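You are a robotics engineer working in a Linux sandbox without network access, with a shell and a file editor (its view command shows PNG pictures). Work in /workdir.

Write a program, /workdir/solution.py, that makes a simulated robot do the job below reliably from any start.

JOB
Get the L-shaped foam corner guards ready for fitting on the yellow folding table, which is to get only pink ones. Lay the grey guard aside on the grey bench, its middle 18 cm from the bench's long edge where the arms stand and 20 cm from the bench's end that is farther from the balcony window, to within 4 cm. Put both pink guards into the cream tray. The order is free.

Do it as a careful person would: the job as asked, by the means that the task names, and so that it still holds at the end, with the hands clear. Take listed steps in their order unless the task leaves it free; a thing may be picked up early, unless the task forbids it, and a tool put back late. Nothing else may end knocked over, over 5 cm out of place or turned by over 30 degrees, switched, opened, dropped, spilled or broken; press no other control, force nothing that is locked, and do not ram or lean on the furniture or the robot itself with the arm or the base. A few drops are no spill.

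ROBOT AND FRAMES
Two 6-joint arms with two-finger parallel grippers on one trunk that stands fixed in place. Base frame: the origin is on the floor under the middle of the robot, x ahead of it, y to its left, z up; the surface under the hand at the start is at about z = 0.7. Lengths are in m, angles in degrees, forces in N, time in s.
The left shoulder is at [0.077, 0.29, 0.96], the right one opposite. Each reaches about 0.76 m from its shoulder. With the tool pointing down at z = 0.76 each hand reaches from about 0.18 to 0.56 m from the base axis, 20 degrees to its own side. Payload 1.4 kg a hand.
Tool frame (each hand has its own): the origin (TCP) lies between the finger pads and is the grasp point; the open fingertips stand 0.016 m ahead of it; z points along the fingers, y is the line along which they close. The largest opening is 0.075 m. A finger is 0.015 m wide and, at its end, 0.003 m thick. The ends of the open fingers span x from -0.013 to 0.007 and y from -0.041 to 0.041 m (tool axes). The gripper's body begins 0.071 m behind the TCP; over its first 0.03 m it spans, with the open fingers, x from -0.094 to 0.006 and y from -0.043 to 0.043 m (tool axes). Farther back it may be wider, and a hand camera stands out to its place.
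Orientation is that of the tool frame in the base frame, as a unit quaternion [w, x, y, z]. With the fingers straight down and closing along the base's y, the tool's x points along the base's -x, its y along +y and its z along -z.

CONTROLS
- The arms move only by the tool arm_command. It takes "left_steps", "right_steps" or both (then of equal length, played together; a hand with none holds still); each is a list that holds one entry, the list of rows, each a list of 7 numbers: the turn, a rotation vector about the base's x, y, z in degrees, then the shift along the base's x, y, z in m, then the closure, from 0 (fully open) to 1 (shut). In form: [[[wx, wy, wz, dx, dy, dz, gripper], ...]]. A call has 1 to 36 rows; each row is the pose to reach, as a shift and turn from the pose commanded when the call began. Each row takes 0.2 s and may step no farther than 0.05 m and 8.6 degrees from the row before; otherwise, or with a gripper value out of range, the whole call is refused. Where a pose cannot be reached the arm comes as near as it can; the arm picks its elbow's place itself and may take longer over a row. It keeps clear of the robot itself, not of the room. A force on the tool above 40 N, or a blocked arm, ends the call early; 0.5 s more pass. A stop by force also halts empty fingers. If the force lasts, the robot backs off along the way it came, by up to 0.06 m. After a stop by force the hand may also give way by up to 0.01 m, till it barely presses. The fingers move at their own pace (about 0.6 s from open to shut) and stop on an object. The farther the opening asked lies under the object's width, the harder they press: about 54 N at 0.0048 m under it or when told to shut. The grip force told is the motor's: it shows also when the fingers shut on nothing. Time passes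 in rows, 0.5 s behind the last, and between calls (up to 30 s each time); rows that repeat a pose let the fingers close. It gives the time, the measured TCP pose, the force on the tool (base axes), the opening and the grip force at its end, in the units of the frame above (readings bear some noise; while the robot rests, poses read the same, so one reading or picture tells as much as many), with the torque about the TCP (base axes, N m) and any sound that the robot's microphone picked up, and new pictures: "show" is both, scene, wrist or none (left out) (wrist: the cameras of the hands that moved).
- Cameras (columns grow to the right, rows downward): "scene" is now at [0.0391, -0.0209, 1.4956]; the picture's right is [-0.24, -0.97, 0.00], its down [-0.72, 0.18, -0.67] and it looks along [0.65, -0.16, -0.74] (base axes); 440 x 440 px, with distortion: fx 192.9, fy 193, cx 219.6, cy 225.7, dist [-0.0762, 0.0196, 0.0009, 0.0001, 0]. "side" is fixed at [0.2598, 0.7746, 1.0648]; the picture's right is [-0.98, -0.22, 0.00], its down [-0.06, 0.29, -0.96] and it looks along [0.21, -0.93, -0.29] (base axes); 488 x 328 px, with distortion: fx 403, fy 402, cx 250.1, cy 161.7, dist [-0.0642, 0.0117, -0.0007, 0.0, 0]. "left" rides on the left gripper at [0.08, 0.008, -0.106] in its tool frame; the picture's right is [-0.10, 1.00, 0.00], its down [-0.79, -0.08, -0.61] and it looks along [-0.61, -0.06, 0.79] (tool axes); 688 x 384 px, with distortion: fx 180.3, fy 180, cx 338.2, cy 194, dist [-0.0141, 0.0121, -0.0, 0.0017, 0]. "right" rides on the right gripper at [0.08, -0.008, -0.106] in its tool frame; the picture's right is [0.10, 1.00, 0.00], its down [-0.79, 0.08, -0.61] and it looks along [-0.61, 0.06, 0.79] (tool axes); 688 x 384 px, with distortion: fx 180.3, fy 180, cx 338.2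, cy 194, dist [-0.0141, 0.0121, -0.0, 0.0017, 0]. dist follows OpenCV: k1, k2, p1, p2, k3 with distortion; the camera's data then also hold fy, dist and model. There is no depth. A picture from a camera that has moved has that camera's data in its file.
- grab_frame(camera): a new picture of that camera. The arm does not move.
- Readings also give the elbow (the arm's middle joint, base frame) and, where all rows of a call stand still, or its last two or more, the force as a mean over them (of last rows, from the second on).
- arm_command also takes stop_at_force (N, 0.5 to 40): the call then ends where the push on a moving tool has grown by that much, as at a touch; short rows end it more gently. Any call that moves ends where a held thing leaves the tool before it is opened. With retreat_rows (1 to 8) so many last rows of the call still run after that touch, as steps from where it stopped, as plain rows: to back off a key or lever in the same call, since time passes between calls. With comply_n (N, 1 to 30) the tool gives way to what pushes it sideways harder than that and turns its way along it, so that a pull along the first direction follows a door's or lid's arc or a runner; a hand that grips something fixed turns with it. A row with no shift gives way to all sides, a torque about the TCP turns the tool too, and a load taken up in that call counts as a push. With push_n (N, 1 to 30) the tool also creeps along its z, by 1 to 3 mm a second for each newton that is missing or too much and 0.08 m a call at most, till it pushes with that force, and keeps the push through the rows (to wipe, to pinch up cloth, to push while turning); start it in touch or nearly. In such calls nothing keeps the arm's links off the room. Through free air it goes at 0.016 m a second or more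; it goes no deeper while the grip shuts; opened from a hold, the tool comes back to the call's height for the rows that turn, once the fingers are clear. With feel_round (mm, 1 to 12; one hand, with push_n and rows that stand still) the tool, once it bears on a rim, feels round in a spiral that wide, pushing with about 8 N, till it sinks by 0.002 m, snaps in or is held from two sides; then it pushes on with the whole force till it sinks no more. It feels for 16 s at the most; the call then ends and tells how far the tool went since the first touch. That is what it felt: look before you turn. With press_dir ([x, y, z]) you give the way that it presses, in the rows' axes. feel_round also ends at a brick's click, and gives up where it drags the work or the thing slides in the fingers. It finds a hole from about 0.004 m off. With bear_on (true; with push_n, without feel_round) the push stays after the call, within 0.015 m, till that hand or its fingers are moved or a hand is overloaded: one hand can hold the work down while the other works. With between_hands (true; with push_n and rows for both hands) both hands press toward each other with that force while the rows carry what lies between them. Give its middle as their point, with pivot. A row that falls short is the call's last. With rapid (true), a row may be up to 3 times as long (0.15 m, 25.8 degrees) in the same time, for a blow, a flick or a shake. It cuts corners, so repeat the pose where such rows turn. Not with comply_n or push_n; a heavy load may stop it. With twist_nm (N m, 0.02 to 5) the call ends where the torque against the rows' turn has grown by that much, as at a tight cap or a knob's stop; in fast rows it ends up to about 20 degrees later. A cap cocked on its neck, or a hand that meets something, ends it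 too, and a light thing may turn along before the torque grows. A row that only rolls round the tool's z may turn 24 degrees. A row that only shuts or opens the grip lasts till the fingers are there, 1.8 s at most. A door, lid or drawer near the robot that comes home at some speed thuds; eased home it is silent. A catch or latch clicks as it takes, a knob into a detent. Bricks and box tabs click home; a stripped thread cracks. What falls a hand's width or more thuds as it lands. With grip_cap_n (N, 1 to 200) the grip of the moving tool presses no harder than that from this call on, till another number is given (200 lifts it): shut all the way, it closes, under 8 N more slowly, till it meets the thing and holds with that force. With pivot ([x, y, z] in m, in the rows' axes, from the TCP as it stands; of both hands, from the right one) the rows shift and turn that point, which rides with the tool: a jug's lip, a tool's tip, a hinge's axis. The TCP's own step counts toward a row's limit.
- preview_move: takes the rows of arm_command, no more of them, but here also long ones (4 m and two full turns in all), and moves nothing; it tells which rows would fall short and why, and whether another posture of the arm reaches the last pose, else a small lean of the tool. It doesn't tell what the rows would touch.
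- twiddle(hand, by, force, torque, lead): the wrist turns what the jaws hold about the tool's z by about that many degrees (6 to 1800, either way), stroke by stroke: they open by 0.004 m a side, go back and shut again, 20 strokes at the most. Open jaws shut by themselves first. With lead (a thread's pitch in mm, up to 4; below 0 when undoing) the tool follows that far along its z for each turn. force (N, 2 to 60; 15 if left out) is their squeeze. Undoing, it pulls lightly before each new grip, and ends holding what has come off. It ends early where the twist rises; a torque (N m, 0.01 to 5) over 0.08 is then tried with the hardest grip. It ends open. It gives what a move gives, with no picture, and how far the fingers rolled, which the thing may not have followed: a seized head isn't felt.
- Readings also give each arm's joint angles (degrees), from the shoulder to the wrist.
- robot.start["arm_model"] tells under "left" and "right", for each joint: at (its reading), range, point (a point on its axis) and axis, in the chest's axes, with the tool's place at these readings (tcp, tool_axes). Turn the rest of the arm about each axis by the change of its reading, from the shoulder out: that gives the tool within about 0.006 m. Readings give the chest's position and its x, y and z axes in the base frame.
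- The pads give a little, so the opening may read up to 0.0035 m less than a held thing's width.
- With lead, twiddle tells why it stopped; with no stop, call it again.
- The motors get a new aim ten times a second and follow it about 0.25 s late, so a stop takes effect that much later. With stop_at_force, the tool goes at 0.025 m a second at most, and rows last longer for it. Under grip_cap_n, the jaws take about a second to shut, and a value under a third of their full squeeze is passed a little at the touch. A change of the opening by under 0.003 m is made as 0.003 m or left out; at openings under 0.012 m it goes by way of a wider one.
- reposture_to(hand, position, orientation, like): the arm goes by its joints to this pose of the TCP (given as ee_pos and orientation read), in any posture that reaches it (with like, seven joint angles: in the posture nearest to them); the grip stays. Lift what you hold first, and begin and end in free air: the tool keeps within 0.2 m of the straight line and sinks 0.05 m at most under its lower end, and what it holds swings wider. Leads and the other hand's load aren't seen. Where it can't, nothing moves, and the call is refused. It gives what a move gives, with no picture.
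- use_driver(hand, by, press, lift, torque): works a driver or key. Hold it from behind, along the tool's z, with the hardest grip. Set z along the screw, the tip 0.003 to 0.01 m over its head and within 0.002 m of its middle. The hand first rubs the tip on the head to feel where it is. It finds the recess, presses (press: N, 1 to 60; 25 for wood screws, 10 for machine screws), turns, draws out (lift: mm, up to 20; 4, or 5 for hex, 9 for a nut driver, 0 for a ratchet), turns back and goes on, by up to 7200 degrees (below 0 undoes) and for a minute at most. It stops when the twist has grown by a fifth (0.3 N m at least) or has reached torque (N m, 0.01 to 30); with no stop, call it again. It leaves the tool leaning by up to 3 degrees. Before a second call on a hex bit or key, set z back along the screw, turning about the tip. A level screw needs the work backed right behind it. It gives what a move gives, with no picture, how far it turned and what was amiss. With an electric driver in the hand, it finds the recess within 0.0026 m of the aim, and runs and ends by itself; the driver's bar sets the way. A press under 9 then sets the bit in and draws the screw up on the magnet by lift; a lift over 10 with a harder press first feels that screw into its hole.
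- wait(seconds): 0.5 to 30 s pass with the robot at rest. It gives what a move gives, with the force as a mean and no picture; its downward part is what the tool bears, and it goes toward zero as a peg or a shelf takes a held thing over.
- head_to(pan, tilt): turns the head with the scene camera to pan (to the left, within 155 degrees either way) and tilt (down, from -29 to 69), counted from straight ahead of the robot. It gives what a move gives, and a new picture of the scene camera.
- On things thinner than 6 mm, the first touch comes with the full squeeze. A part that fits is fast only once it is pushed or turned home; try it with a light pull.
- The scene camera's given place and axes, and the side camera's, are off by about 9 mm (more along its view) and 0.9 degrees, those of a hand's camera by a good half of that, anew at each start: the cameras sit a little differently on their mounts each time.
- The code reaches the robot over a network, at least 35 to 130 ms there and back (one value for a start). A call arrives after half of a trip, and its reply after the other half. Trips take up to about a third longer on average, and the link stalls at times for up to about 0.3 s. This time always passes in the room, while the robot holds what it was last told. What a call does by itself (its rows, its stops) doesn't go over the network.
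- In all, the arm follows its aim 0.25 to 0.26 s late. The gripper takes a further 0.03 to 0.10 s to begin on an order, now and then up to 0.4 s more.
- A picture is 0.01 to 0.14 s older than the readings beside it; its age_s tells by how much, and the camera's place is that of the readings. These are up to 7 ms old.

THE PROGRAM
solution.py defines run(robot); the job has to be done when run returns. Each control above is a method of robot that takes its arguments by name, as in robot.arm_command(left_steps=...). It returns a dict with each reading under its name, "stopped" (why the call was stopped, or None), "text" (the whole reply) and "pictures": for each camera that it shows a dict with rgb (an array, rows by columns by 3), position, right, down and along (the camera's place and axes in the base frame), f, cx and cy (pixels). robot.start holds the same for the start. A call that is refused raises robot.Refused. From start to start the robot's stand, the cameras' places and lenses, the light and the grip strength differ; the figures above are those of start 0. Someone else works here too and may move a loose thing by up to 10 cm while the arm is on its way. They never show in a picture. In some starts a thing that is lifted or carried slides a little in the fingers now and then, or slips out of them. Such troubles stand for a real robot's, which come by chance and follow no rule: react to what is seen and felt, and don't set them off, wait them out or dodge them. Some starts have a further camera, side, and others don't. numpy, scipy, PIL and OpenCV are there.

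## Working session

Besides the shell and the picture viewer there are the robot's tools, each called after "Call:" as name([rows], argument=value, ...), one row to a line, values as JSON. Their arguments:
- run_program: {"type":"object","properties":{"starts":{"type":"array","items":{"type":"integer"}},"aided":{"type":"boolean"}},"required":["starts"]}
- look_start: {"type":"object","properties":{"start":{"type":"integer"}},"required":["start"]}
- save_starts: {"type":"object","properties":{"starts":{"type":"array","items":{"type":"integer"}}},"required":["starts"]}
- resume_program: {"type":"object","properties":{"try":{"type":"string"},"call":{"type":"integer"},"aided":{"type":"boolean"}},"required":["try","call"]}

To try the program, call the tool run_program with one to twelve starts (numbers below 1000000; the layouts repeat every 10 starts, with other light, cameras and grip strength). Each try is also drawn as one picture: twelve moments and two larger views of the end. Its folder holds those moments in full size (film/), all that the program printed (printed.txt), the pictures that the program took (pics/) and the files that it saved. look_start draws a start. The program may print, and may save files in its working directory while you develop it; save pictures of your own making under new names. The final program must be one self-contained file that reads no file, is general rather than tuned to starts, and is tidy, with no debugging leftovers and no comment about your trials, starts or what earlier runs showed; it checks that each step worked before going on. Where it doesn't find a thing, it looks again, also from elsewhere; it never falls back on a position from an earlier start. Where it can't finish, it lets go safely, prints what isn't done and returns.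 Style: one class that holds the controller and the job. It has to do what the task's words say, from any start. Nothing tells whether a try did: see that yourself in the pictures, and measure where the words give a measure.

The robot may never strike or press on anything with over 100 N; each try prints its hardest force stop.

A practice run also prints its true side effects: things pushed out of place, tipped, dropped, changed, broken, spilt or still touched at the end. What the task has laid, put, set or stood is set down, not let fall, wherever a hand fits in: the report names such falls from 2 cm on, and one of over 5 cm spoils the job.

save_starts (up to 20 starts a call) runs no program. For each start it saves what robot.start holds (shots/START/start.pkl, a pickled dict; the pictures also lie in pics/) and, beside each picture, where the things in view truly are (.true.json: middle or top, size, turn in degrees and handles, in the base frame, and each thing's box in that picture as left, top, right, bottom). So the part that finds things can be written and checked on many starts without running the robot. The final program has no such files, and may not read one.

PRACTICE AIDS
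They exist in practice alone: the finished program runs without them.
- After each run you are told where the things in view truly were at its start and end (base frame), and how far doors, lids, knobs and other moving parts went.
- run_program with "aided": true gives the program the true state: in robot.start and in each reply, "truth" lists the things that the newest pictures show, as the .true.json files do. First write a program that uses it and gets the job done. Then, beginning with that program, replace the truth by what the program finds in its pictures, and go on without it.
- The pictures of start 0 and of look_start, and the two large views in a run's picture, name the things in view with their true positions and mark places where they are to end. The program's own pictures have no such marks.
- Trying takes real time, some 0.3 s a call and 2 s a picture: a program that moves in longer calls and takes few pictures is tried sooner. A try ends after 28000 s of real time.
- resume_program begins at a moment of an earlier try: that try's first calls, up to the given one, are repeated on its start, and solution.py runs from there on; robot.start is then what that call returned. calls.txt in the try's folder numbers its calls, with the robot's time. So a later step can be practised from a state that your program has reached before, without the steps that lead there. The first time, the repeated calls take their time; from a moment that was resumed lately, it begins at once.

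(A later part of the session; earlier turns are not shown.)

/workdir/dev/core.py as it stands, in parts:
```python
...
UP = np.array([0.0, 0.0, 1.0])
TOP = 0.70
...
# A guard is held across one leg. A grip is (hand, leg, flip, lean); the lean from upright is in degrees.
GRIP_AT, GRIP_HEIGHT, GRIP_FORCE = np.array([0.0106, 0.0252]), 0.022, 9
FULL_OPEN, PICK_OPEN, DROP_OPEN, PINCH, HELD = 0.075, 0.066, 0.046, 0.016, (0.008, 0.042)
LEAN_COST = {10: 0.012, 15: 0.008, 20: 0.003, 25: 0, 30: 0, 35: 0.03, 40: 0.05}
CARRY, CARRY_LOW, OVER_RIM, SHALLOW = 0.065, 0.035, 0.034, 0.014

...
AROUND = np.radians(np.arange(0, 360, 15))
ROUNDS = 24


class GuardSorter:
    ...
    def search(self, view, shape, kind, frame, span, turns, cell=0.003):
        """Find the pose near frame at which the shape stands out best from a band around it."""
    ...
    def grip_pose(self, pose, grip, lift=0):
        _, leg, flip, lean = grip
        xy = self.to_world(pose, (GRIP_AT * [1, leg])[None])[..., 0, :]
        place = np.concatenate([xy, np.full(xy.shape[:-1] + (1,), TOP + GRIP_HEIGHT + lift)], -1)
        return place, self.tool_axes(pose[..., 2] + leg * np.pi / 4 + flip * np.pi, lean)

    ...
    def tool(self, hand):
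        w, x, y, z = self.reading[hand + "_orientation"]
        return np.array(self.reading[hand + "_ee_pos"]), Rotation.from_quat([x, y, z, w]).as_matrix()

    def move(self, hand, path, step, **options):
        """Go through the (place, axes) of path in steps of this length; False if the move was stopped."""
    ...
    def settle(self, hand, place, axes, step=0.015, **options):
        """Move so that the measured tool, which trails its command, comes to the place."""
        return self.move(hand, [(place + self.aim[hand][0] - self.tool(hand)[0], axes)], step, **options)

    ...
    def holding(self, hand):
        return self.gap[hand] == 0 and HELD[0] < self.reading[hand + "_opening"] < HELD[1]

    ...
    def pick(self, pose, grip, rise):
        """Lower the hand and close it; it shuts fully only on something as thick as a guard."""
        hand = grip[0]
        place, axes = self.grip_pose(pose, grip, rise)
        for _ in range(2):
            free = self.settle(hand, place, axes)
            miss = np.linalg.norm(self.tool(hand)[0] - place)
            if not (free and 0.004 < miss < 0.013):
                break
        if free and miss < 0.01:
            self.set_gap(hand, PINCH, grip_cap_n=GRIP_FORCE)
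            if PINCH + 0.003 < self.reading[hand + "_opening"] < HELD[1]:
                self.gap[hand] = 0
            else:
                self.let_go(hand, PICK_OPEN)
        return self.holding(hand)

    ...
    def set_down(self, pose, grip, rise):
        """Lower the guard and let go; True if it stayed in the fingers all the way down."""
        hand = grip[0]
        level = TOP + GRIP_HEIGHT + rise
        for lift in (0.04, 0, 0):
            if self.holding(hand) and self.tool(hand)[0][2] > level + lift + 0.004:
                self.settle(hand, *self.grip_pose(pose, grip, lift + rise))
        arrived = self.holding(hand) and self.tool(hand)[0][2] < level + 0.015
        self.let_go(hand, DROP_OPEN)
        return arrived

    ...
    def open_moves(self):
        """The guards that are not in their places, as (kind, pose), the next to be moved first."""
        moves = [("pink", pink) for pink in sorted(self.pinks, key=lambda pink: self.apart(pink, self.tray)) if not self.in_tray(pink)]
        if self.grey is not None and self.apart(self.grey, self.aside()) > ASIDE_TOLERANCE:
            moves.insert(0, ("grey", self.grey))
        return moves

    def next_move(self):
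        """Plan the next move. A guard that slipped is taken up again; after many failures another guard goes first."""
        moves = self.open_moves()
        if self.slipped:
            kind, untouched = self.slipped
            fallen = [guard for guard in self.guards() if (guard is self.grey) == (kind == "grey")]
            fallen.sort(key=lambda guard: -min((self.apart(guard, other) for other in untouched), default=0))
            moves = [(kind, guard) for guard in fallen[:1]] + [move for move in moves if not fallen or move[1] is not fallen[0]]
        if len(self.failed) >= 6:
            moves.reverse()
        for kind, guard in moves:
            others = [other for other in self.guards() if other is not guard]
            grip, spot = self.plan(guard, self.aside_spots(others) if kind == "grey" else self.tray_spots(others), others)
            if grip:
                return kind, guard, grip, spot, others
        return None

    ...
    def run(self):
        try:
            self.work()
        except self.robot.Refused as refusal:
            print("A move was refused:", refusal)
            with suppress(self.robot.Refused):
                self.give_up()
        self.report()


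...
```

View /tmp/a.png

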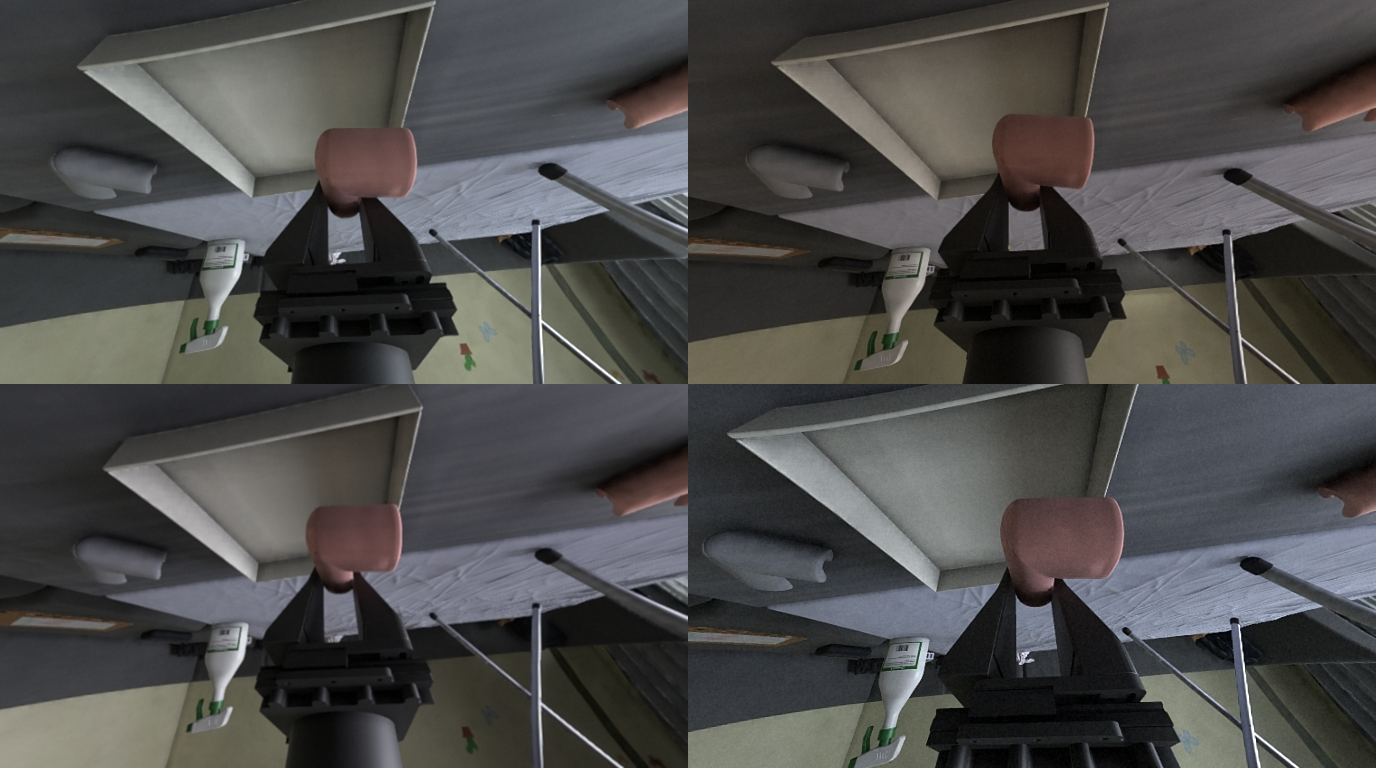

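```bash
cd /workdir && cat > dev/t37.py <<'E'
import glob, re, sys, numpy as np
P, S = [], []
for d in sorted(glob.glob('runs/0*_start*')):
    n = int(d[5:8])
    if n < int(sys.argv[1]): continue
    L = open(d + '/debug.txt').read().split('\n')
    downs = []; 
    for l in L:
        m = re.match(r' *\d+ +[\d.]+ (\S+) *(left|right) *\[(.*?)\] \[(.*?)\] (\S+)', l)
        if m:
            tag = m.group(1); p = np.array(m.group(3).split(), float); f = np.array(m.group(4).split(','), float); o = float(m.group(5))
            if tag.startswith('set_gap/pick'): pz = p[2]
            if tag.startswith('set_down'): downs.append((p, f, o))
            if tag.startswith('set_gap/let_go') and downs:
                low = [x for x in downs if x[0][2] < aim + 0.022]
                if low: S.append((d[5:], len(low), (low[0][0][2] - aim) * 1e3, (low[-1][0][2] - aim) * 1e3, (p[2] - low[-1][0][2]) * 1e3, low[0][1][2], np.linalg.norm((low[-1][0]-low[0][0])[:2])*1e3))
                downs = []
        m = re.search(r'pick True aim \[(.*?)\]', l)
        if m:
            aim = float(m.group(1).split()[2]); P.append((pz - aim) * 1e3); downs = []
print('pick z - aim pct', np.round(np.percentile(P, [0, 5, 25, 50, 75, 95, 100]), 1), len(P))
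A = np.array([s[1:] for s in S])
for i, nm in enumerate(['n', 'first-aim', 'last-aim', 'sink on open', 'fz', 'xy creep']): print(nm, np.round(np.percentile(A[:, i], [0, 5, 25, 50, 75, 95, 100]), 1))
for s in S:
    if s[2] > 6.5: print(s[0], np.round(s[1:], 1))
E
python3 dev/t37.py 18
```

```text
pick z - aim pct [-5.2 -4.8 -3.8 -2.8 -1.   1.1  2.9] 168
n [1. 1. 1. 1. 1. 2. 2.]
first-aim [-5.3 -1.9 -0.3  1.5  3.6  9.5 13.2]
last-aim [-5.3 -1.9 -0.5  1.   2.4  3.7 12.5]
sink on open [-11.7  -2.5  -1.   -0.3  -0.1   0.6   1.2]
fz [-0.2  0.7  1.4  1.9  2.3  3.2  4.6]
xy creep [ 0.   0.   0.   0.   0.   2.8 12.3]
020_start112 [ 2.   9.4  0.8 -0.1  2.2  1.6]
020_start114 [2.  8.3 1.7 0.  0.9 2.2]
020_start115 [ 2.  11.9  6.   0.8  2.8  1.3]
020_start116 [ 2.  10.3  5.  -1.7  3.   3.6]
020_start117 [ 2.   8.5  3.2 -0.4  1.7  2.6]
020_start118 [ 2.   8.8  1.9  0.  -0.1  1.5]
020_start119 [2.  7.9 0.7 0.  2.4 1.5]
020_start120 [ 2.   7.7  1.8 -0.1  1.2  0.4]
020_start121 [2.  8.7 1.4 0.1 1.3 1.3]
020_start122 [2.  9.5 1.5 0.  1.4 2.5]
020_start123 [ 2.   8.6  5.5 -0.7  1.2  2.3]
021_start124 [ 2.   9.5  2.6 -0.1  2.4  2.9]
021_start126 [ 2.  11.6 -1.  -0.4  2.   5.9]
021_start127 [ 2.   9.7  3.9 -0.9  1.4  1.6]
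021_start128 [ 2.   9.4  0.5 -0.5  2.4  2.6]
021_start129 [ 2.  11.3  1.1 -0.6  1.9  5.5]
021_start130 [2.  7.2 3.4 0.  1.3 2.4]
021_start131 [ 2.   8.7  0.7 -0.4  1.2  0.6]
021_start131 [  2.   13.2  12.5 -11.7   3.4  12.3]
021_start132 [ 2.   8.2 -0.4 -0.8  2.   1.7]
021_start133 [ 2.  10.6  3.  -0.1  1.5  1. ]
021_start134 [ 2.   9.9  2.4 -0.6  1.1  1.5]
021_start135 [ 2.   9.1  0.  -0.2  2.   4.7]
```

```bash
cd /workdir && cp dev/core.py dev/core_v4.py && python3 - <<'E'
s = open('dev/core.py').read()
def rep(a, b):
    global s
    assert s.count(a) == 1, (s.count(a), a)
    s = s.replace(a, b)
rep("np.array([0.0106, 0.0252]), 0.022, 9", "np.array([0.0106, 0.0252]), 0.025, 9")
rep("0.065, 0.035, 0.034, 0.014", "0.065, 0.035, 0.031, 0.011")
rep('''        """Lower the guard and let go; True if it stayed in the fingers all the way down."""
        hand = grip[0]
        level = TOP + GRIP_HEIGHT + rise
        for lift in (0.04, 0, 0):
            if self.holding(hand) and self.tool(hand)[0][2] > level + lift + 0.004:
                self.settle(hand, *self.grip_pose(pose, grip, lift + rise))
        arrived = self.holding(hand) and self.tool(hand)[0][2] < level + 0.015
''', '''        """Lower the guard in two stages and let go; True if it stayed in the fingers all the way down."""
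        hand = grip[0]
        level = TOP + GRIP_HEIGHT + rise
        for lift in (max(self.tool(hand)[0][2] - level - 0.025, 0), 0):
            if self.holding(hand):
                self.settle(hand, *self.grip_pose(pose, grip, lift + rise))
        arrived = self.holding(hand) and self.tool(hand)[0][2] < level + 0.016
''')
open('dev/core.py', 'w').write(s)
E
cat dev/core.py dev/wrap.py > solution.py
```

```text
(no output)
```

Call:
run_program(starts=[136,137,138,139,140,141,142,143,144,145,146,149], aided=false)

```text
start 136: the program ran to its end; ended at 175 s after 73 calls; force stops 0; side effects: none; picture: runs/022_start136/film.png
truly, at the start (base frame, m): spare corner guard middle [0.512, -0.08, 0.719], turned -90.0 degrees; grey bench top [0.465, 0.105, 0.7], turned -90.0 degrees; corner guard middle [0.492, 0.12, 0.717], turned -90.0 degrees; guard tray middle [0.49, -0.08, 0.717], turned -90.0 degrees; corner guard middle [0.512, 0.28, 0.717], turned -90.0 degrees
truly, at the end (base frame, m): spare corner guard middle [0.497, -0.298, 0.717], turned -87.0 degrees; grey bench top [0.465, 0.105, 0.7], turned -90.0 degrees; corner guard middle [0.45, -0.035, 0.719], turned -44.0 degrees; guard tray middle [0.491, -0.088, 0.717], turned -90.0 degrees; corner guard middle [0.496, -0.125, 0.719], turned -43.0 degrees
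truly, parts that move: inner table legs turns from 0 (shut) to 60 (open) degrees: -0 at the start, -0 to -0 on the way, -0 at the end
Done: the grey guard lies aside and both pink guards are in the tray.

start 137: the program ran to its end; ended at 152 s after 59 calls; force stops 0; side effects: none; picture: runs/022_start137/film.png
truly, at the start (base frame, m): spare corner guard middle [0.562, -0.08, 0.719], turned -90.0 degrees; grey bench top [0.515, 0.105, 0.7], turned -90.0 degrees; corner guard middle [0.542, 0.12, 0.717], turned -90.0 degrees; guard tray middle [0.54, -0.08, 0.717], turned -90.0 degrees; corner guard middle [0.562, 0.28, 0.717], turned -90.0 degrees
truly, at the end (base frame, m): spare corner guard middle [0.551, -0.298, 0.717], turned -86.0 degrees; grey bench top [0.515, 0.105, 0.7], turned -90.0 degrees; corner guard middle [0.495, -0.041, 0.719], turned -130.0 degrees; guard tray middle [0.539, -0.079, 0.717], turned -90.0 degrees; corner guard middle [0.567, -0.103, 0.719], turned -88.0 degrees
Done: the grey guard lies aside and both pink guards are in the tray.

start 138: the program ran to its end; ended at 147 s after 60 calls; force stops 0; side effects: none; picture: runs/022_start138/film.png
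truly, at the start (base frame, m): spare corner guard middle [0.512, -0.13, 0.719], turned -90.0 degrees; grey bench top [0.465, 0.055, 0.7], turned -90.0 degrees; corner guard middle [0.492, 0.07, 0.717], turned -90.0 degrees; guard tray middle [0.49, -0.13, 0.717], turned -90.0 degrees; corner guard middle [0.512, 0.23, 0.717], turned -90.0 degrees
truly, at the end (base frame, m): spare corner guard middle [0.511, -0.341, 0.717], turned -87.0 degrees; grey bench top [0.465, 0.055, 0.7], turned -90.0 degrees; corner guard middle [0.456, -0.079, 0.719], turned -139.0 degrees; guard tray middle [0.49, -0.13, 0.717], turned -90.0 degrees; corner guard middle [0.519, -0.15, 0.719], turned -88.0 degrees
Done: the grey guard lies aside and both pink guards are in the tray.

start 139: the program ran to its end; ended at 162 s after 64 calls; force stops 0; side effects: none; picture: runs/022_start139/film.png
truly, at the start (base frame, m): spare corner guard middle [0.512, -0.13, 0.719], turned -90.0 degrees; grey bench top [0.465, 0.055, 0.7], turned -90.0 degrees; corner guard middle [0.492, 0.07, 0.717], turned -90.0 degrees; guard tray middle [0.49, -0.13, 0.717], turned -90.0 degrees; corner guard middle [0.512, 0.23, 0.717], turned -90.0 degrees
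truly, at the end (base frame, m): spare corner guard middle [0.508, -0.333, 0.717], turned -74.0 degrees; grey bench top [0.465, 0.055, 0.7], turned -90.0 degrees; corner guard middle [0.465, -0.079, 0.719], turned -137.0 degrees; guard tray middle [0.49, -0.13, 0.717], turned -90.0 degrees; corner guard middle [0.527, -0.152, 0.719], turned -79.0 degrees
truly, parts that move: inner table legs turns from 0 (shut) to 60 (open) degrees: -0 at the start, -0 to -0 on the way, -0 at the end
Done: the grey guard lies aside and both pink guards are in the tray.

start 140: the program ran to its end; ended at 146 s after 60 calls; force stops 0; side effects: none; picture: runs/022_start140/film.png
truly, at the start (base frame, m): spare corner guard middle [0.512, -0.08, 0.719], turned -90.0 degrees; grey bench top [0.465, 0.105, 0.7], turned -90.0 degrees; corner guard middle [0.492, 0.12, 0.717], turned -90.0 degrees; guard tray middle [0.49, -0.08, 0.717], turned -90.0 degrees; corner guard middle [0.512, 0.28, 0.717], turned -90.0 degrees
truly, at the end (base frame, m): spare corner guard middle [0.503, -0.303, 0.717], turned -92.0 degrees; grey bench top [0.465, 0.105, 0.7], turned -90.0 degrees; corner guard middle [0.452, -0.037, 0.719], turned -45.0 degrees; guard tray middle [0.49, -0.08, 0.717], turned -90.0 degrees; corner guard middle [0.468, -0.125, 0.719], turned -26.0 degrees
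truly, parts that move: spray bottle trigger turns from 0 (shut) to 20 (open) degrees: -0 at the start, -0 to -0 on the way, -0 at the end; inner table legs turns from 0 (shut) to 60 (open) degrees: -0 at the start, -0 to -0 on the way, -0 at the end
Done: the grey guard lies aside and both pink guards are in the tray.

start 141: the program ran to its end; ended at 145 s after 59 calls; force stops 0; side effects: none; picture: runs/022_start141/film.png
truly, at the start (base frame, m): spare corner guard middle [0.562, -0.08, 0.719], turned -90.0 degrees; grey bench top [0.515, 0.105, 0.7], turned -90.0 degrees; corner guard middle [0.542, 0.12, 0.717], turned -90.0 degrees; guard tray middle [0.54, -0.08, 0.717], turned -90.0 degrees; corner guard middle [0.562, 0.28, 0.717], turned -90.0 degrees
truly, at the end (base frame, m): spare corner guard middle [0.547, -0.294, 0.717], turned -87.0 degrees; grey bench top [0.515, 0.105, 0.7], turned -90.0 degrees; corner guard middle [0.496, -0.042, 0.719], turned -132.0 degrees; guard tray middle [0.54, -0.08, 0.717], turned -90.0 degrees; corner guard middle [0.57, -0.1, 0.719], turned -90.0 degrees
Done: the grey guard lies aside and both pink guards are in the tray.

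start 142: the program ran to its end; ended at 157 s after 64 calls; force stops 0; side effects: none; picture: runs/022_start142/film.png
truly, at the start (base frame, m): spare corner guard middle [0.512, -0.13, 0.719], turned -90.0 degrees; grey bench top [0.465, 0.055, 0.7], turned -90.0 degrees; corner guard middle [0.492, 0.07, 0.717], turned -90.0 degrees; guard tray middle [0.49, -0.13, 0.717], turned -90.0 degrees; corner guard middle [0.512, 0.23, 0.717], turned -90.0 degrees
truly, at the end (base frame, m): spare corner guard middle [0.512, -0.356, 0.717], turned -88.0 degrees; grey bench top [0.465, 0.055, 0.7], turned -90.0 degrees; corner guard middle [0.457, -0.09, 0.719], turned -104.0 degrees; guard tray middle [0.49, -0.13, 0.717], turned -90.0 degrees; corner guard middle [0.522, -0.157, 0.719], turned -90.0 degrees
truly, parts that move: spray bottle trigger turns from 0 (shut) to 20 (open) degrees: -0 at the start, -0 to -0 on the way, -0 at the end
Done: the grey guard lies aside and both pink guards are in the tray.

start 143: the program ran to its end; ended at 157 s after 61 calls; force stops 0; side effects: none; picture: runs/022_start143/film.png
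truly, at the start (base frame, m): spare corner guard middle [0.512, -0.08, 0.719], turned -90.0 degrees; grey bench top [0.465, 0.105, 0.7], turned -90.0 degrees; corner guard middle [0.492, 0.12, 0.717], turned -90.0 degrees; guard tray middle [0.49, -0.08, 0.717], turned -90.0 degrees; corner guard middle [0.512, 0.28, 0.717], turned -90.0 degrees
truly, at the end (base frame, m): spare corner guard middle [0.502, -0.293, 0.717], turned -85.0 degrees; grey bench top [0.465, 0.105, 0.7], turned -90.0 degrees; corner guard middle [0.454, -0.041, 0.719], turned -44.0 degrees; guard tray middle [0.49, -0.08, 0.717], turned -90.0 degrees; corner guard middle [0.458, -0.112, 0.719], turned -135.0 degrees
Done: the grey guard lies aside and both pink guards are in the tray.

start 144: the program ran to its end; ended at 151 s after 60 calls; force stops 0; side effects: none; picture: runs/022_start144/film.png
truly, at the start (base frame, m): spare corner guard middle [0.562, -0.08, 0.719], turned -90.0 degrees; grey bench top [0.515, 0.105, 0.7], turned -90.0 degrees; corner guard middle [0.542, 0.12, 0.717], turned -90.0 degrees; guard tray middle [0.54, -0.08, 0.717], turned -90.0 degrees; corner guard middle [0.562, 0.28, 0.717], turned -90.0 degrees
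truly, at the end (base frame, m): spare corner guard middle [0.546, -0.296, 0.717], turned -87.0 degrees; grey bench top [0.515, 0.105, 0.7], turned -90.0 degrees; corner guard middle [0.496, -0.038, 0.719], turned -135.0 degrees; guard tray middle [0.54, -0.08, 0.717], turned -90.0 degrees; corner guard middle [0.568, -0.103, 0.719], turned -91.0 degrees
truly, parts that move: spray bottle trigger turns from 0 (shut) to 20 (open) degrees: -0 at the start, -0 to -0 on the way, -0 at the end
Done: the grey guard lies aside and both pink guards are in the tray.

start 145: the program ran to its end; ended at 149 s after 58 calls; force stops 0; side effects: none; picture: runs/022_start145/film.png
truly, at the start (base frame, m): spare corner guard middle [0.512, -0.13, 0.719], turned -90.0 degrees; grey bench top [0.465, 0.055, 0.7], turned -90.0 degrees; corner guard middle [0.492, 0.07, 0.717], turned -90.0 degrees; guard tray middle [0.49, -0.13, 0.717], turned -90.0 degrees; corner guard middle [0.512, 0.23, 0.717], turned -90.0 degrees
truly, at the end (base frame, m): spare corner guard middle [0.501, -0.334, 0.717], turned -82.0 degrees; grey bench top [0.465, 0.055, 0.7], turned -90.0 degrees; corner guard middle [0.447, -0.171, 0.719], turned -135.0 degrees; guard tray middle [0.489, -0.129, 0.717], turned -90.0 degrees; corner guard middle [0.459, -0.085, 0.719], turned -140.0 degrees
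Done: the grey guard lies aside and both pink guards are in the tray.

start 146: the program ran to its end; ended at 146 s after 60 calls; force stops 0; side effects: none; picture: runs/022_start146/film.png
truly, at the start (base frame, m): spare corner guard middle [0.512, -0.08, 0.719], turned -90.0 degrees; grey bench top [0.465, 0.105, 0.7], turned -90.0 degrees; corner guard middle [0.492, 0.12, 0.717], turned -90.0 degrees; guard tray middle [0.49, -0.08, 0.717], turned -90.0 degrees; corner guard middle [0.512, 0.28, 0.717], turned -90.0 degrees
truly, at the end (base frame, m): spare corner guard middle [0.5, -0.295, 0.717], turned -83.0 degrees; grey bench top [0.465, 0.105, 0.7], turned -90.0 degrees; corner guard middle [0.452, -0.035, 0.719], turned -47.0 degrees; guard tray middle [0.492, -0.082, 0.717], turned -90.0 degrees; corner guard middle [0.527, -0.11, 0.719], turned -91.0 degrees
truly, parts that move: spray bottle trigger turns from 0 (shut) to 20 (open) degrees: -0 at the start, -0 to -0 on the way, -0 at the end; inner table legs turns from 0 (shut) to 60 (open) degrees: -0 at the start, -0 to -0 on the way, -0 at the end
Done: the grey guard lies aside and both pink guards are in the tray.

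start 149: the program ran to its end; ended at 149 s after 61 calls; force stops 0; side effects: none; picture: runs/022_start149/film.png
truly, at the start (base frame, m): spare corner guard middle [0.512, -0.13, 0.719], turned -90.0 degrees; grey bench top [0.465, 0.055, 0.7], turned -90.0 degrees; corner guard middle [0.492, 0.07, 0.717], turned -90.0 degrees; guard tray middle [0.49, -0.13, 0.717], turned -90.0 degrees; corner guard middle [0.512, 0.23, 0.717], turned -90.0 degrees
truly, at the end (base frame, m): spare corner guard middle [0.505, -0.332, 0.717], turned -82.0 degrees; grey bench top [0.465, 0.055, 0.7], turned -90.0 degrees; corner guard middle [0.462, -0.08, 0.719], turned -140.0 degrees; guard tray middle [0.493, -0.132, 0.717], turned -90.0 degrees; corner guard middle [0.518, -0.154, 0.719], turned -88.0 degrees
truly, parts that move: inner table legs turns from 0 (shut) to 60 (open) degrees: -0 at the start, -0 to -0 on the way, -0 at the end
Done: the grey guard lies aside and both pink guards are in the tray.
```

```bash
cd /workdir && python3 dev/t37.py 22; for s in 136 139 142 143 145; do echo == $s; grep -e next_move -e "> transfer" -e TEXT -e "> line_up" -e "> pull" -e "None" -e "pick False" runs/022_start$s/debug.txt | grep -v "next_move None" | cut -c1-130; done
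```

```text
pick z - aim pct [-7.5 -6.7 -5.4 -4.4 -2.2  1.   1.7] 49
n [1. 1. 1. 1. 1. 2. 2.]
first-aim [-3.6 -1.9 -0.3  1.8  5.8 15.2 16.5]
last-aim [-3.6 -1.9 -0.4  0.4  2.   5.5 10.1]
sink on open [-3.2 -2.  -1.3 -0.5 -0.1  0.2  0.8]
fz [1.  1.2 1.4 1.8 2.3 3.4 5.3]
xy creep [0.  0.  0.  0.  0.  4.2 5.7]
022_start136 [ 2.  14.4  0.2 -0.3  2.4  4.9]
022_start137 [ 2.  15.2  1.7 -0.6  1.2  2.5]
022_start138 [ 2.  14.6  0.   0.   1.9  3.1]
022_start139 [ 2.  16.5 -1.7 -0.1  1.8  5.7]
022_start140 [ 2.  14.4 -0.2 -1.1  1.   4.2]
022_start141 [ 2.  15.1  1.2 -0.1  1.4  4.2]
022_start142 [ 2.  14.3  0.2 -1.9  1.1  1.5]
022_start143 [ 1.  10.1 10.1  0.2  2.3  0. ]
022_start144 [ 2.  13.7  1.7 -2.   1.8  1.6]
022_start146 [ 2.  12.7 -0.3  0.1  1.8  2.6]
022_start149 [ 2.  15.7  0.4 -0.6  1.4  2.4]
== 136
      > next_move (grey, [0.5070 -0.0855 -0.6], (right, 1, 0, 30), [0.4898 -0.3044 -0.7])
      > transfer slipped False
      > next_move (pink, [0.4898 0.1190 3.2], (left, -1, 0, 25), [0.4444 -0.0410 43.9])
      > transfer slipped False
      > next_move (pink, [0.5221 0.2707 -4.9], (left, 1, 0, 25), [0.4243 0.1177 -0.7])
      > transfer slipped False
      > next_move (pink, [0.4212 0.1334 -0.4], (right, 1, 0, 30), [0.4854 -0.1315 44.0])
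     TEXT ['stopped in row 5 (right hand): the held thing left the tool; the commanded pose is now the measured one']
      > transfer slipped True
      > next_move (pink, [0.4597 0.0795 3.2], (right, 1, 0, 30), [0.4923 -0.1264 43.9])
      > transfer slipped False
== 139
      > next_move (grey, [0.5355 -0.1367 0.3], (right, 1, 0, 30), [0.5196 -0.3564 -0.3])
      > transfer slipped False
      > next_move (grey, [0.5096 -0.1245 -1.8], (right, 1, 0, 30), [0.4939 -0.3446 -0.3])
      > transfer slipped False
      > next_move (pink, [0.4861 0.0797 -3.3], (left, -1, 0, 30), [0.4575 -0.0700 314.5])
      > transfer slipped False
      > next_move (pink, [0.5169 0.2255 -2.4], (left, 1, 0, 25), [0.4381 0.1096 -0.3])
      > transfer slipped False
      > next_move (pink, [0.4368 0.1202 11.3], (right, 1, 0, 30), [0.5127 -0.1585 -0.4])
      > transfer slipped False
== 142
      > next_move (grey, [0.5292 -0.1180 1.5], (right, 1, 0, 30), [0.5196 -0.3379 1.4])
      > transfer slipped False
      > next_move (grey, [0.5109 -0.1374 -0.6], (right, -1, 0, 30), [0.5007 -0.3578 1.4])
      > transfer slipped False
      > next_move (pink, [0.4883 0.0681 1.1], (left, -1, 0, 30), [0.4538 -0.0990 346.4])
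      > transfer slipped False
      > next_move (pink, [0.5126 0.2269 1.6], (left, 1, 0, 25), [0.4362 0.1072 1.5])
      > transfer slipped False
      > next_move (pink, [0.4394 0.1132 10.0], (right, 1, 0, 30), [0.5280 -0.1571 1.4])
      > transfer slipped False
== 143
      > next_move (grey, [0.5268 -0.0841 0.6], (right, 1, 0, 30), [0.5122 -0.3039 0.1])
      > transfer slipped False
      > next_move (pink, [0.4919 0.1209 0.9], (left, -1, 0, 25), [0.4477 -0.0396 44.9])
      > transfer slipped False
      > next_move (pink, [0.5088 0.2834 0.6], (left, -1, 0, 30), [0.4554 -0.1133 314.9])
      > sight_tray guess [0.4865 -0.0824 -0.1] -> None
      > transfer slipped False
      > next_move (pink, [0.5130 0.2798 0.7], (left, -1, 0, 30), [0.4562 -0.1158 314.7])
      > transfer slipped False
== 145
      > next_move (grey, [0.5170 -0.1197 1.7], (right, 1, 0, 25), [0.5051 -0.3359 0.1])
      > transfer slipped False
      > next_move (pink, [0.4954 0.0746 2.4], (left, -1, 0, 30), [0.4593 -0.0747 315.6])
     TEXT ['stopped in row 8 (left hand): the held thing left the tool; the commanded pose is now the measured one']
      > transfer slipped True
      > next_move (pink, [0.4884 -0.1012 304.1], (right, 1, 0, 25), [0.4492 -0.1702 315.4])
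      > transfer slipped False
      > next_move (pink, [0.5143 0.2414 0.8], (left, -1, 0, 30), [0.4593 -0.0735 315.5])
      > transfer slipped False
```

```bash
cd /workdir && cat > dev/t38.py <<'E'
import glob, re, sys, numpy as np
R = []; one = []
for d in sorted(glob.glob('runs/0*_start*')):
    n = int(d[5:8])
    if n < int(sys.argv[1]): continue
    ps = []
    for l in open(d + '/debug.txt'):
        m = re.match(r' *\d+ +[\d.]+ (\S+) *(left|right) *\[(.*?)\] \[(.*?)\] (\S+)', l)
        if m and m.group(1).startswith(('pick/', 'set_gap/pick')): ps.append(np.array(m.group(3).split(), float))
        m = re.search(r'pick (True|False) aim \[(.*?)\]', l)
        if m:
            aim = np.array(m.group(2).split(), float)
            if len(ps) == 3: R.append((np.array(ps) - aim).ravel() * 1e3)
            if len(ps) == 2: one.append((np.array(ps) - aim).ravel() * 1e3)
            ps = []
R = np.array(R); one = np.array(one)
np.set_printoptions(precision=1, suppress=True)
print(len(R), 'mean', R.mean(0), '\nsd', R.std(0)); print(len(one), 'mean', one.mean(0), '\nsd', one.std(0))
print(np.polyfit(R[:, 2], R[:, 5], 1))
E
python3 dev/t38.py 22; grep -B10 "sight_tray.*None" runs/022_start143/debug.txt | cut -c1-120; grep -B10 "sight_tray" runs/022_start143/debug.txt | tail -11 | cut -c1-120
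```

```text
38 mean [ 4.3  0.2  3.6 -1.4 -0.1 -3.5 -1.7 -0.2 -4.5] 
sd [1.3 2.1 1.  1.3 0.8 1.7 1.3 1.  1.6]
11 mean [ 0.5  1.   1.3  0.9  1.5 -0.8] 
sd [0.9 0.9 1.1 1.7 1.9 2.5]
[ 0.3 -4.7]
 40  102.8 carry/transfer        left   [ 0.4487 -0.1411  0.7946] [-8.2, 8.0, -0.4] 0.0275 4.6 
      > scan (0.719, [0.4815 -0.0754 2.1], rise -0.2)
      > scan (0.750, [0.4825 -0.1376 1.3], rise -1.2)
      > scan (0.688, [0.4765 -0.0708 1.9], rise -2.1)
      > scan (0.567, [0.4607 -0.0857 -0.2], rise 10.8)
      > scan (0.603, [0.4619 -0.1373 -0.1], rise 7.5)
      > scan (0.392, [0.4451 -0.0306 0.7], rise 5.5)
      > scan (0.284, [0.5233 -0.0796 1.7], rise -1.0)
      > scan (0.224, [0.5383 -0.1225 2.7], rise 1.0)
      > scan (0.331, [0.5458 -0.0230 0.1], rise -2.9)
      > sight_tray guess [0.4865 -0.0824 -0.1] -> None
 55  143.3 carry/transfer        left   [ 0.4488 -0.1425  0.7948] [-6.3, 6.8, 1.1] 0.0266 5.9 
      > scan (0.719, [0.4819 -0.0754 2.1], rise -0.4)
      > scan (0.655, [0.4828 -0.1371 1.4], rise -1.5)
      > scan (0.656, [0.4767 -0.0705 2.0], rise -2.3)
      > scan (0.492, [0.4641 -0.0973 1.4], rise 10.0)
      > scan (0.580, [0.4621 -0.1357 2.3], rise 7.9)
      > scan (0.353, [0.4413 -0.0203 1.4], rise 7.3)
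      > scan (0.343, [0.5331 -0.0755 -0.3], rise -2.6)
      > scan (0.382, [0.5507 -0.1700 0.2], rise 5.7)
      > scan (0.253, [0.5569 -0.0187 0.1], rise -1.8)
      > sight_tray guess [0.4867 -0.0820 -0.3] -> [0.4819 -0.0754 2.1]
```

```bash
cd /workdir && cp dev/core.py dev/core_v5.py && python3 - <<'E'
s = open('dev/core.py').read()
def rep(a, b):
    global s
    assert s.count(a) == 1, (s.count(a), a)
    s = s.replace(a, b)
rep('''        for _ in range(2):
            free = self.settle(hand, place, axes)
            miss =''', '''        for overshoot in (0, 0.003):
            free = self.settle(hand, place + overshoot * UP, axes)
            miss =''')
rep('''        moves = self.open_moves()
        if self.slipped:
            kind, untouched = self.slipped''', '''        moves = self.open_moves()
        if len(self.failed) >= PATIENCE:
            moves.reverse()
        elif self.slipped:
            kind, untouched = self.slipped''')
rep('''        if len(self.failed) >= 6:
            moves.reverse()
''', '')
rep("ROUNDS = 24\n", "\n# How many moves are made at the most, and how many may fail in a row before another guard goes first.\nROUNDS, PATIENCE = 24, 6\n")
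rep('''"""Plan the next move. A guard that slipped is taken up again; after many failures another guard goes first."""''',
    '''"""Plan the next move. A guard that slipped is taken up again, wherever it fell, to be set down properly."""''')
rep('''        except self.robot.Refused as refusal:
            print("A move was refused:", refusal)''', '''        except (self.robot.Refused, ValueError, cv2.error) as error:
            print("Stopped early:", error)''')
rep("CARRY, CARRY_LOW, OVER_RIM, SHALLOW =", "\n# Lifts above the grip: to carry over the rim, to carry in the open, to stay over the rim, to take a guard by its top.\nCARRY, CARRY_LOW, OVER_RIM, SHALLOW =")
open('dev/core.py', 'w').write(s)
E
python3 - <<'E'
import ast, re
src = open('/workdir/dev/core.py').read(); t = ast.parse(src)
names = [n.name for n in ast.walk(t) if isinstance(n, ast.FunctionDef)]
for n in ast.walk(t):
    if isinstance(n, ast.Assign) and n.col_offset == 0:
        names += [x.id for x in ast.walk(n.targets[0]) if isinstance(x, ast.Name)]
print('used once:', [n for n in names if len(re.findall(r'\b' + n + r'\b', src)) < 2])
for f in ast.walk(t):
    if isinstance(f, ast.FunctionDef):
        st = {x.id for x in ast.walk(f) if isinstance(x, ast.Name) and isinstance(x.ctx, ast.Store)} | {a.arg for a in f.args.args}
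        ld = {x.id for x in ast.walk(f) if isinstance(x, ast.Name) and isinstance(x.ctx, ast.Load)}
        u = [x for x in st - ld if not x.startswith('_')]
        if u: print(f.name, 'unused', u)
print('longest', sorted((len(l) for l in src.split('\n')), reverse=True)[:12], 'lines', src.count('\n'))
print([l for l in src.split('\n') if re.search(r'truth|open\(|pickle|debug|start\d|trial', l)])
E
sed -n 1,52p dev/core.py
```

```text
used once: ['__init__']
longest [144, 140, 140, 139, 136, 135, 135, 133, 133, 132, 132, 132] lines 871
['                trials = (state + 1e-3 * np.eye(7, 6, -1)) * spread', '                misses = ((self.project(view, self.placed(view, pose, points, trials)) - found) * normal).sum(2)']
"""Lay the grey corner guard aside on the bench and put both pink guards into the tray.

The head camera finds the bench, the tray and the guards by their colours and outlines. One guard
is moved at a time, guided by the hand's camera, and the bench is looked over again after each move.
A pose is (x, y, turn) in the base frame; a guard at turn 0 opens toward +x.
"""
from contextlib import suppress

import cv2
import numpy as np
from scipy import ndimage
from scipy.spatial.transform import Rotation

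UP = np.array([0.0, 0.0, 1.0])
TOP = 0.70

# Sizes of the things. SECTION is the cut through a guard's leg, as (inward, up).
BENCH = np.array([0.29, 1.21])
TRAY, RIM = np.array([0.17, 0.19]), 0.035
APEX, BEVEL, LEG, WIDE, TALL = -0.0392, 0.0097, 0.0657, 0.0348, 0.034
SECTION = np.array([[34.8, 27.2], [27, 34], [17.2, 33.6], [9.3, 30.7], [2.8, 25.3],
                    [0, 17], [1, 7.6], [7.5, 0.2], [17.2, 0], [22.4, 8]]) / 1000

# The grey guard's place, from the bench's near edge and its right end: the window is on the left.
ASIDE = np.array([0.18, 0.20])
ASIDE_TOLERANCE = 0.028

# The hand in tool axes; a finger's y counts from its pad.
FINGERTIP = np.array([[8, 0.4, 16], [8, 3.4, 16], [-2, 0.4, 16], [9, 0.4, -12], [9, 7.4, -12], [-25, 0.4, -12]]) / 1000
FINGER = np.vstack([FINGERTIP, [[x, y, -0.057] for x in (-0.05, 0.02) for y in (0, 0.028)]])
PALM = np.array([[x, y, z] for x in (-0.094, 0.02) for y in (-0.06, 0.06) for z in (-0.09, -0.06)])

# A guard is held across one leg. A grip is (hand, leg, flip, lean); the lean from upright is in degrees.
GRIP_AT, GRIP_HEIGHT, GRIP_FORCE = np.array([0.0106, 0.0252]), 0.025, 9
FULL_OPEN, PICK_OPEN, DROP_OPEN, PINCH, HELD = 0.075, 0.066, 0.046, 0.016, (0.008, 0.042)
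LEAN_COST = {10: 0.012, 15: 0.008, 20: 0.003, 25: 0, 30: 0, 35: 0.03, 40: 0.05}

# Lifts above the grip: to carry over the rim, to carry in the open, to stay over the rim, to take a guard by its top.
CARRY, CARRY_LOW, OVER_RIM, SHALLOW = 0.065, 0.035, 0.031, 0.011

# Colour mixes, and for each kind of outline the mix that is higher inside and the weight of plain shading.
LIGHT, RED, YELLOW = np.array([1, 1, 1]) / 3, np.array([1, -1, 0]), np.array([0, 1, -1])
CONTRAST = {"pink": (2 * RED, 0.2), "grey in tray": (-3 * YELLOW, 0.5), "grey": (0.4 * LIGHT, 0.6),
            "tray": (4 * YELLOW + 0.4 * LIGHT, 0.2), "fingers": (-LIGHT, 0)}
HEAD_VIEWS = [(-8, 55), (-25, 50), (10, 50), (-8, 42), (-8, 66)]
HAND_VIEWS = [("right", -0.2), ("right", -0.4), ("left", 0.0), ("left", 0.2)]
AROUND = np.radians(np.arange(0, 360, 15))

# How many moves are made at the most, and how many may fail in a row before another guard goes first.
ROUNDS, PATIENCE = 24, 6
```

```bash
cd /workdir && python3 - <<'E'
s = open('dev/core.py').read()
s = s.replace("trials = (state", "nudged = (state").replace("points, trials))", "points, nudged))")
a = '''"""Lower the hand and close it; it shuts fully only on something as thick as a guard."""'''
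assert s.count(a) == 1
s = s.replace(a, '''"""Lower the hand, correct its place once, and close it; it shuts fully only on something as thick as a guard."""''')
open('dev/core.py', 'w').write(s)
E
cp dev/core.py solution.py && python3 -c "import solution; print('ok')" && rm -rf __pycache__ && grep -c -i -e trial -e truth -e "open(" solution.py; md5sum solution.py
```

```text
ok
0
fa4d6c1c9341d23ce0109636f38623e4  solution.py
```

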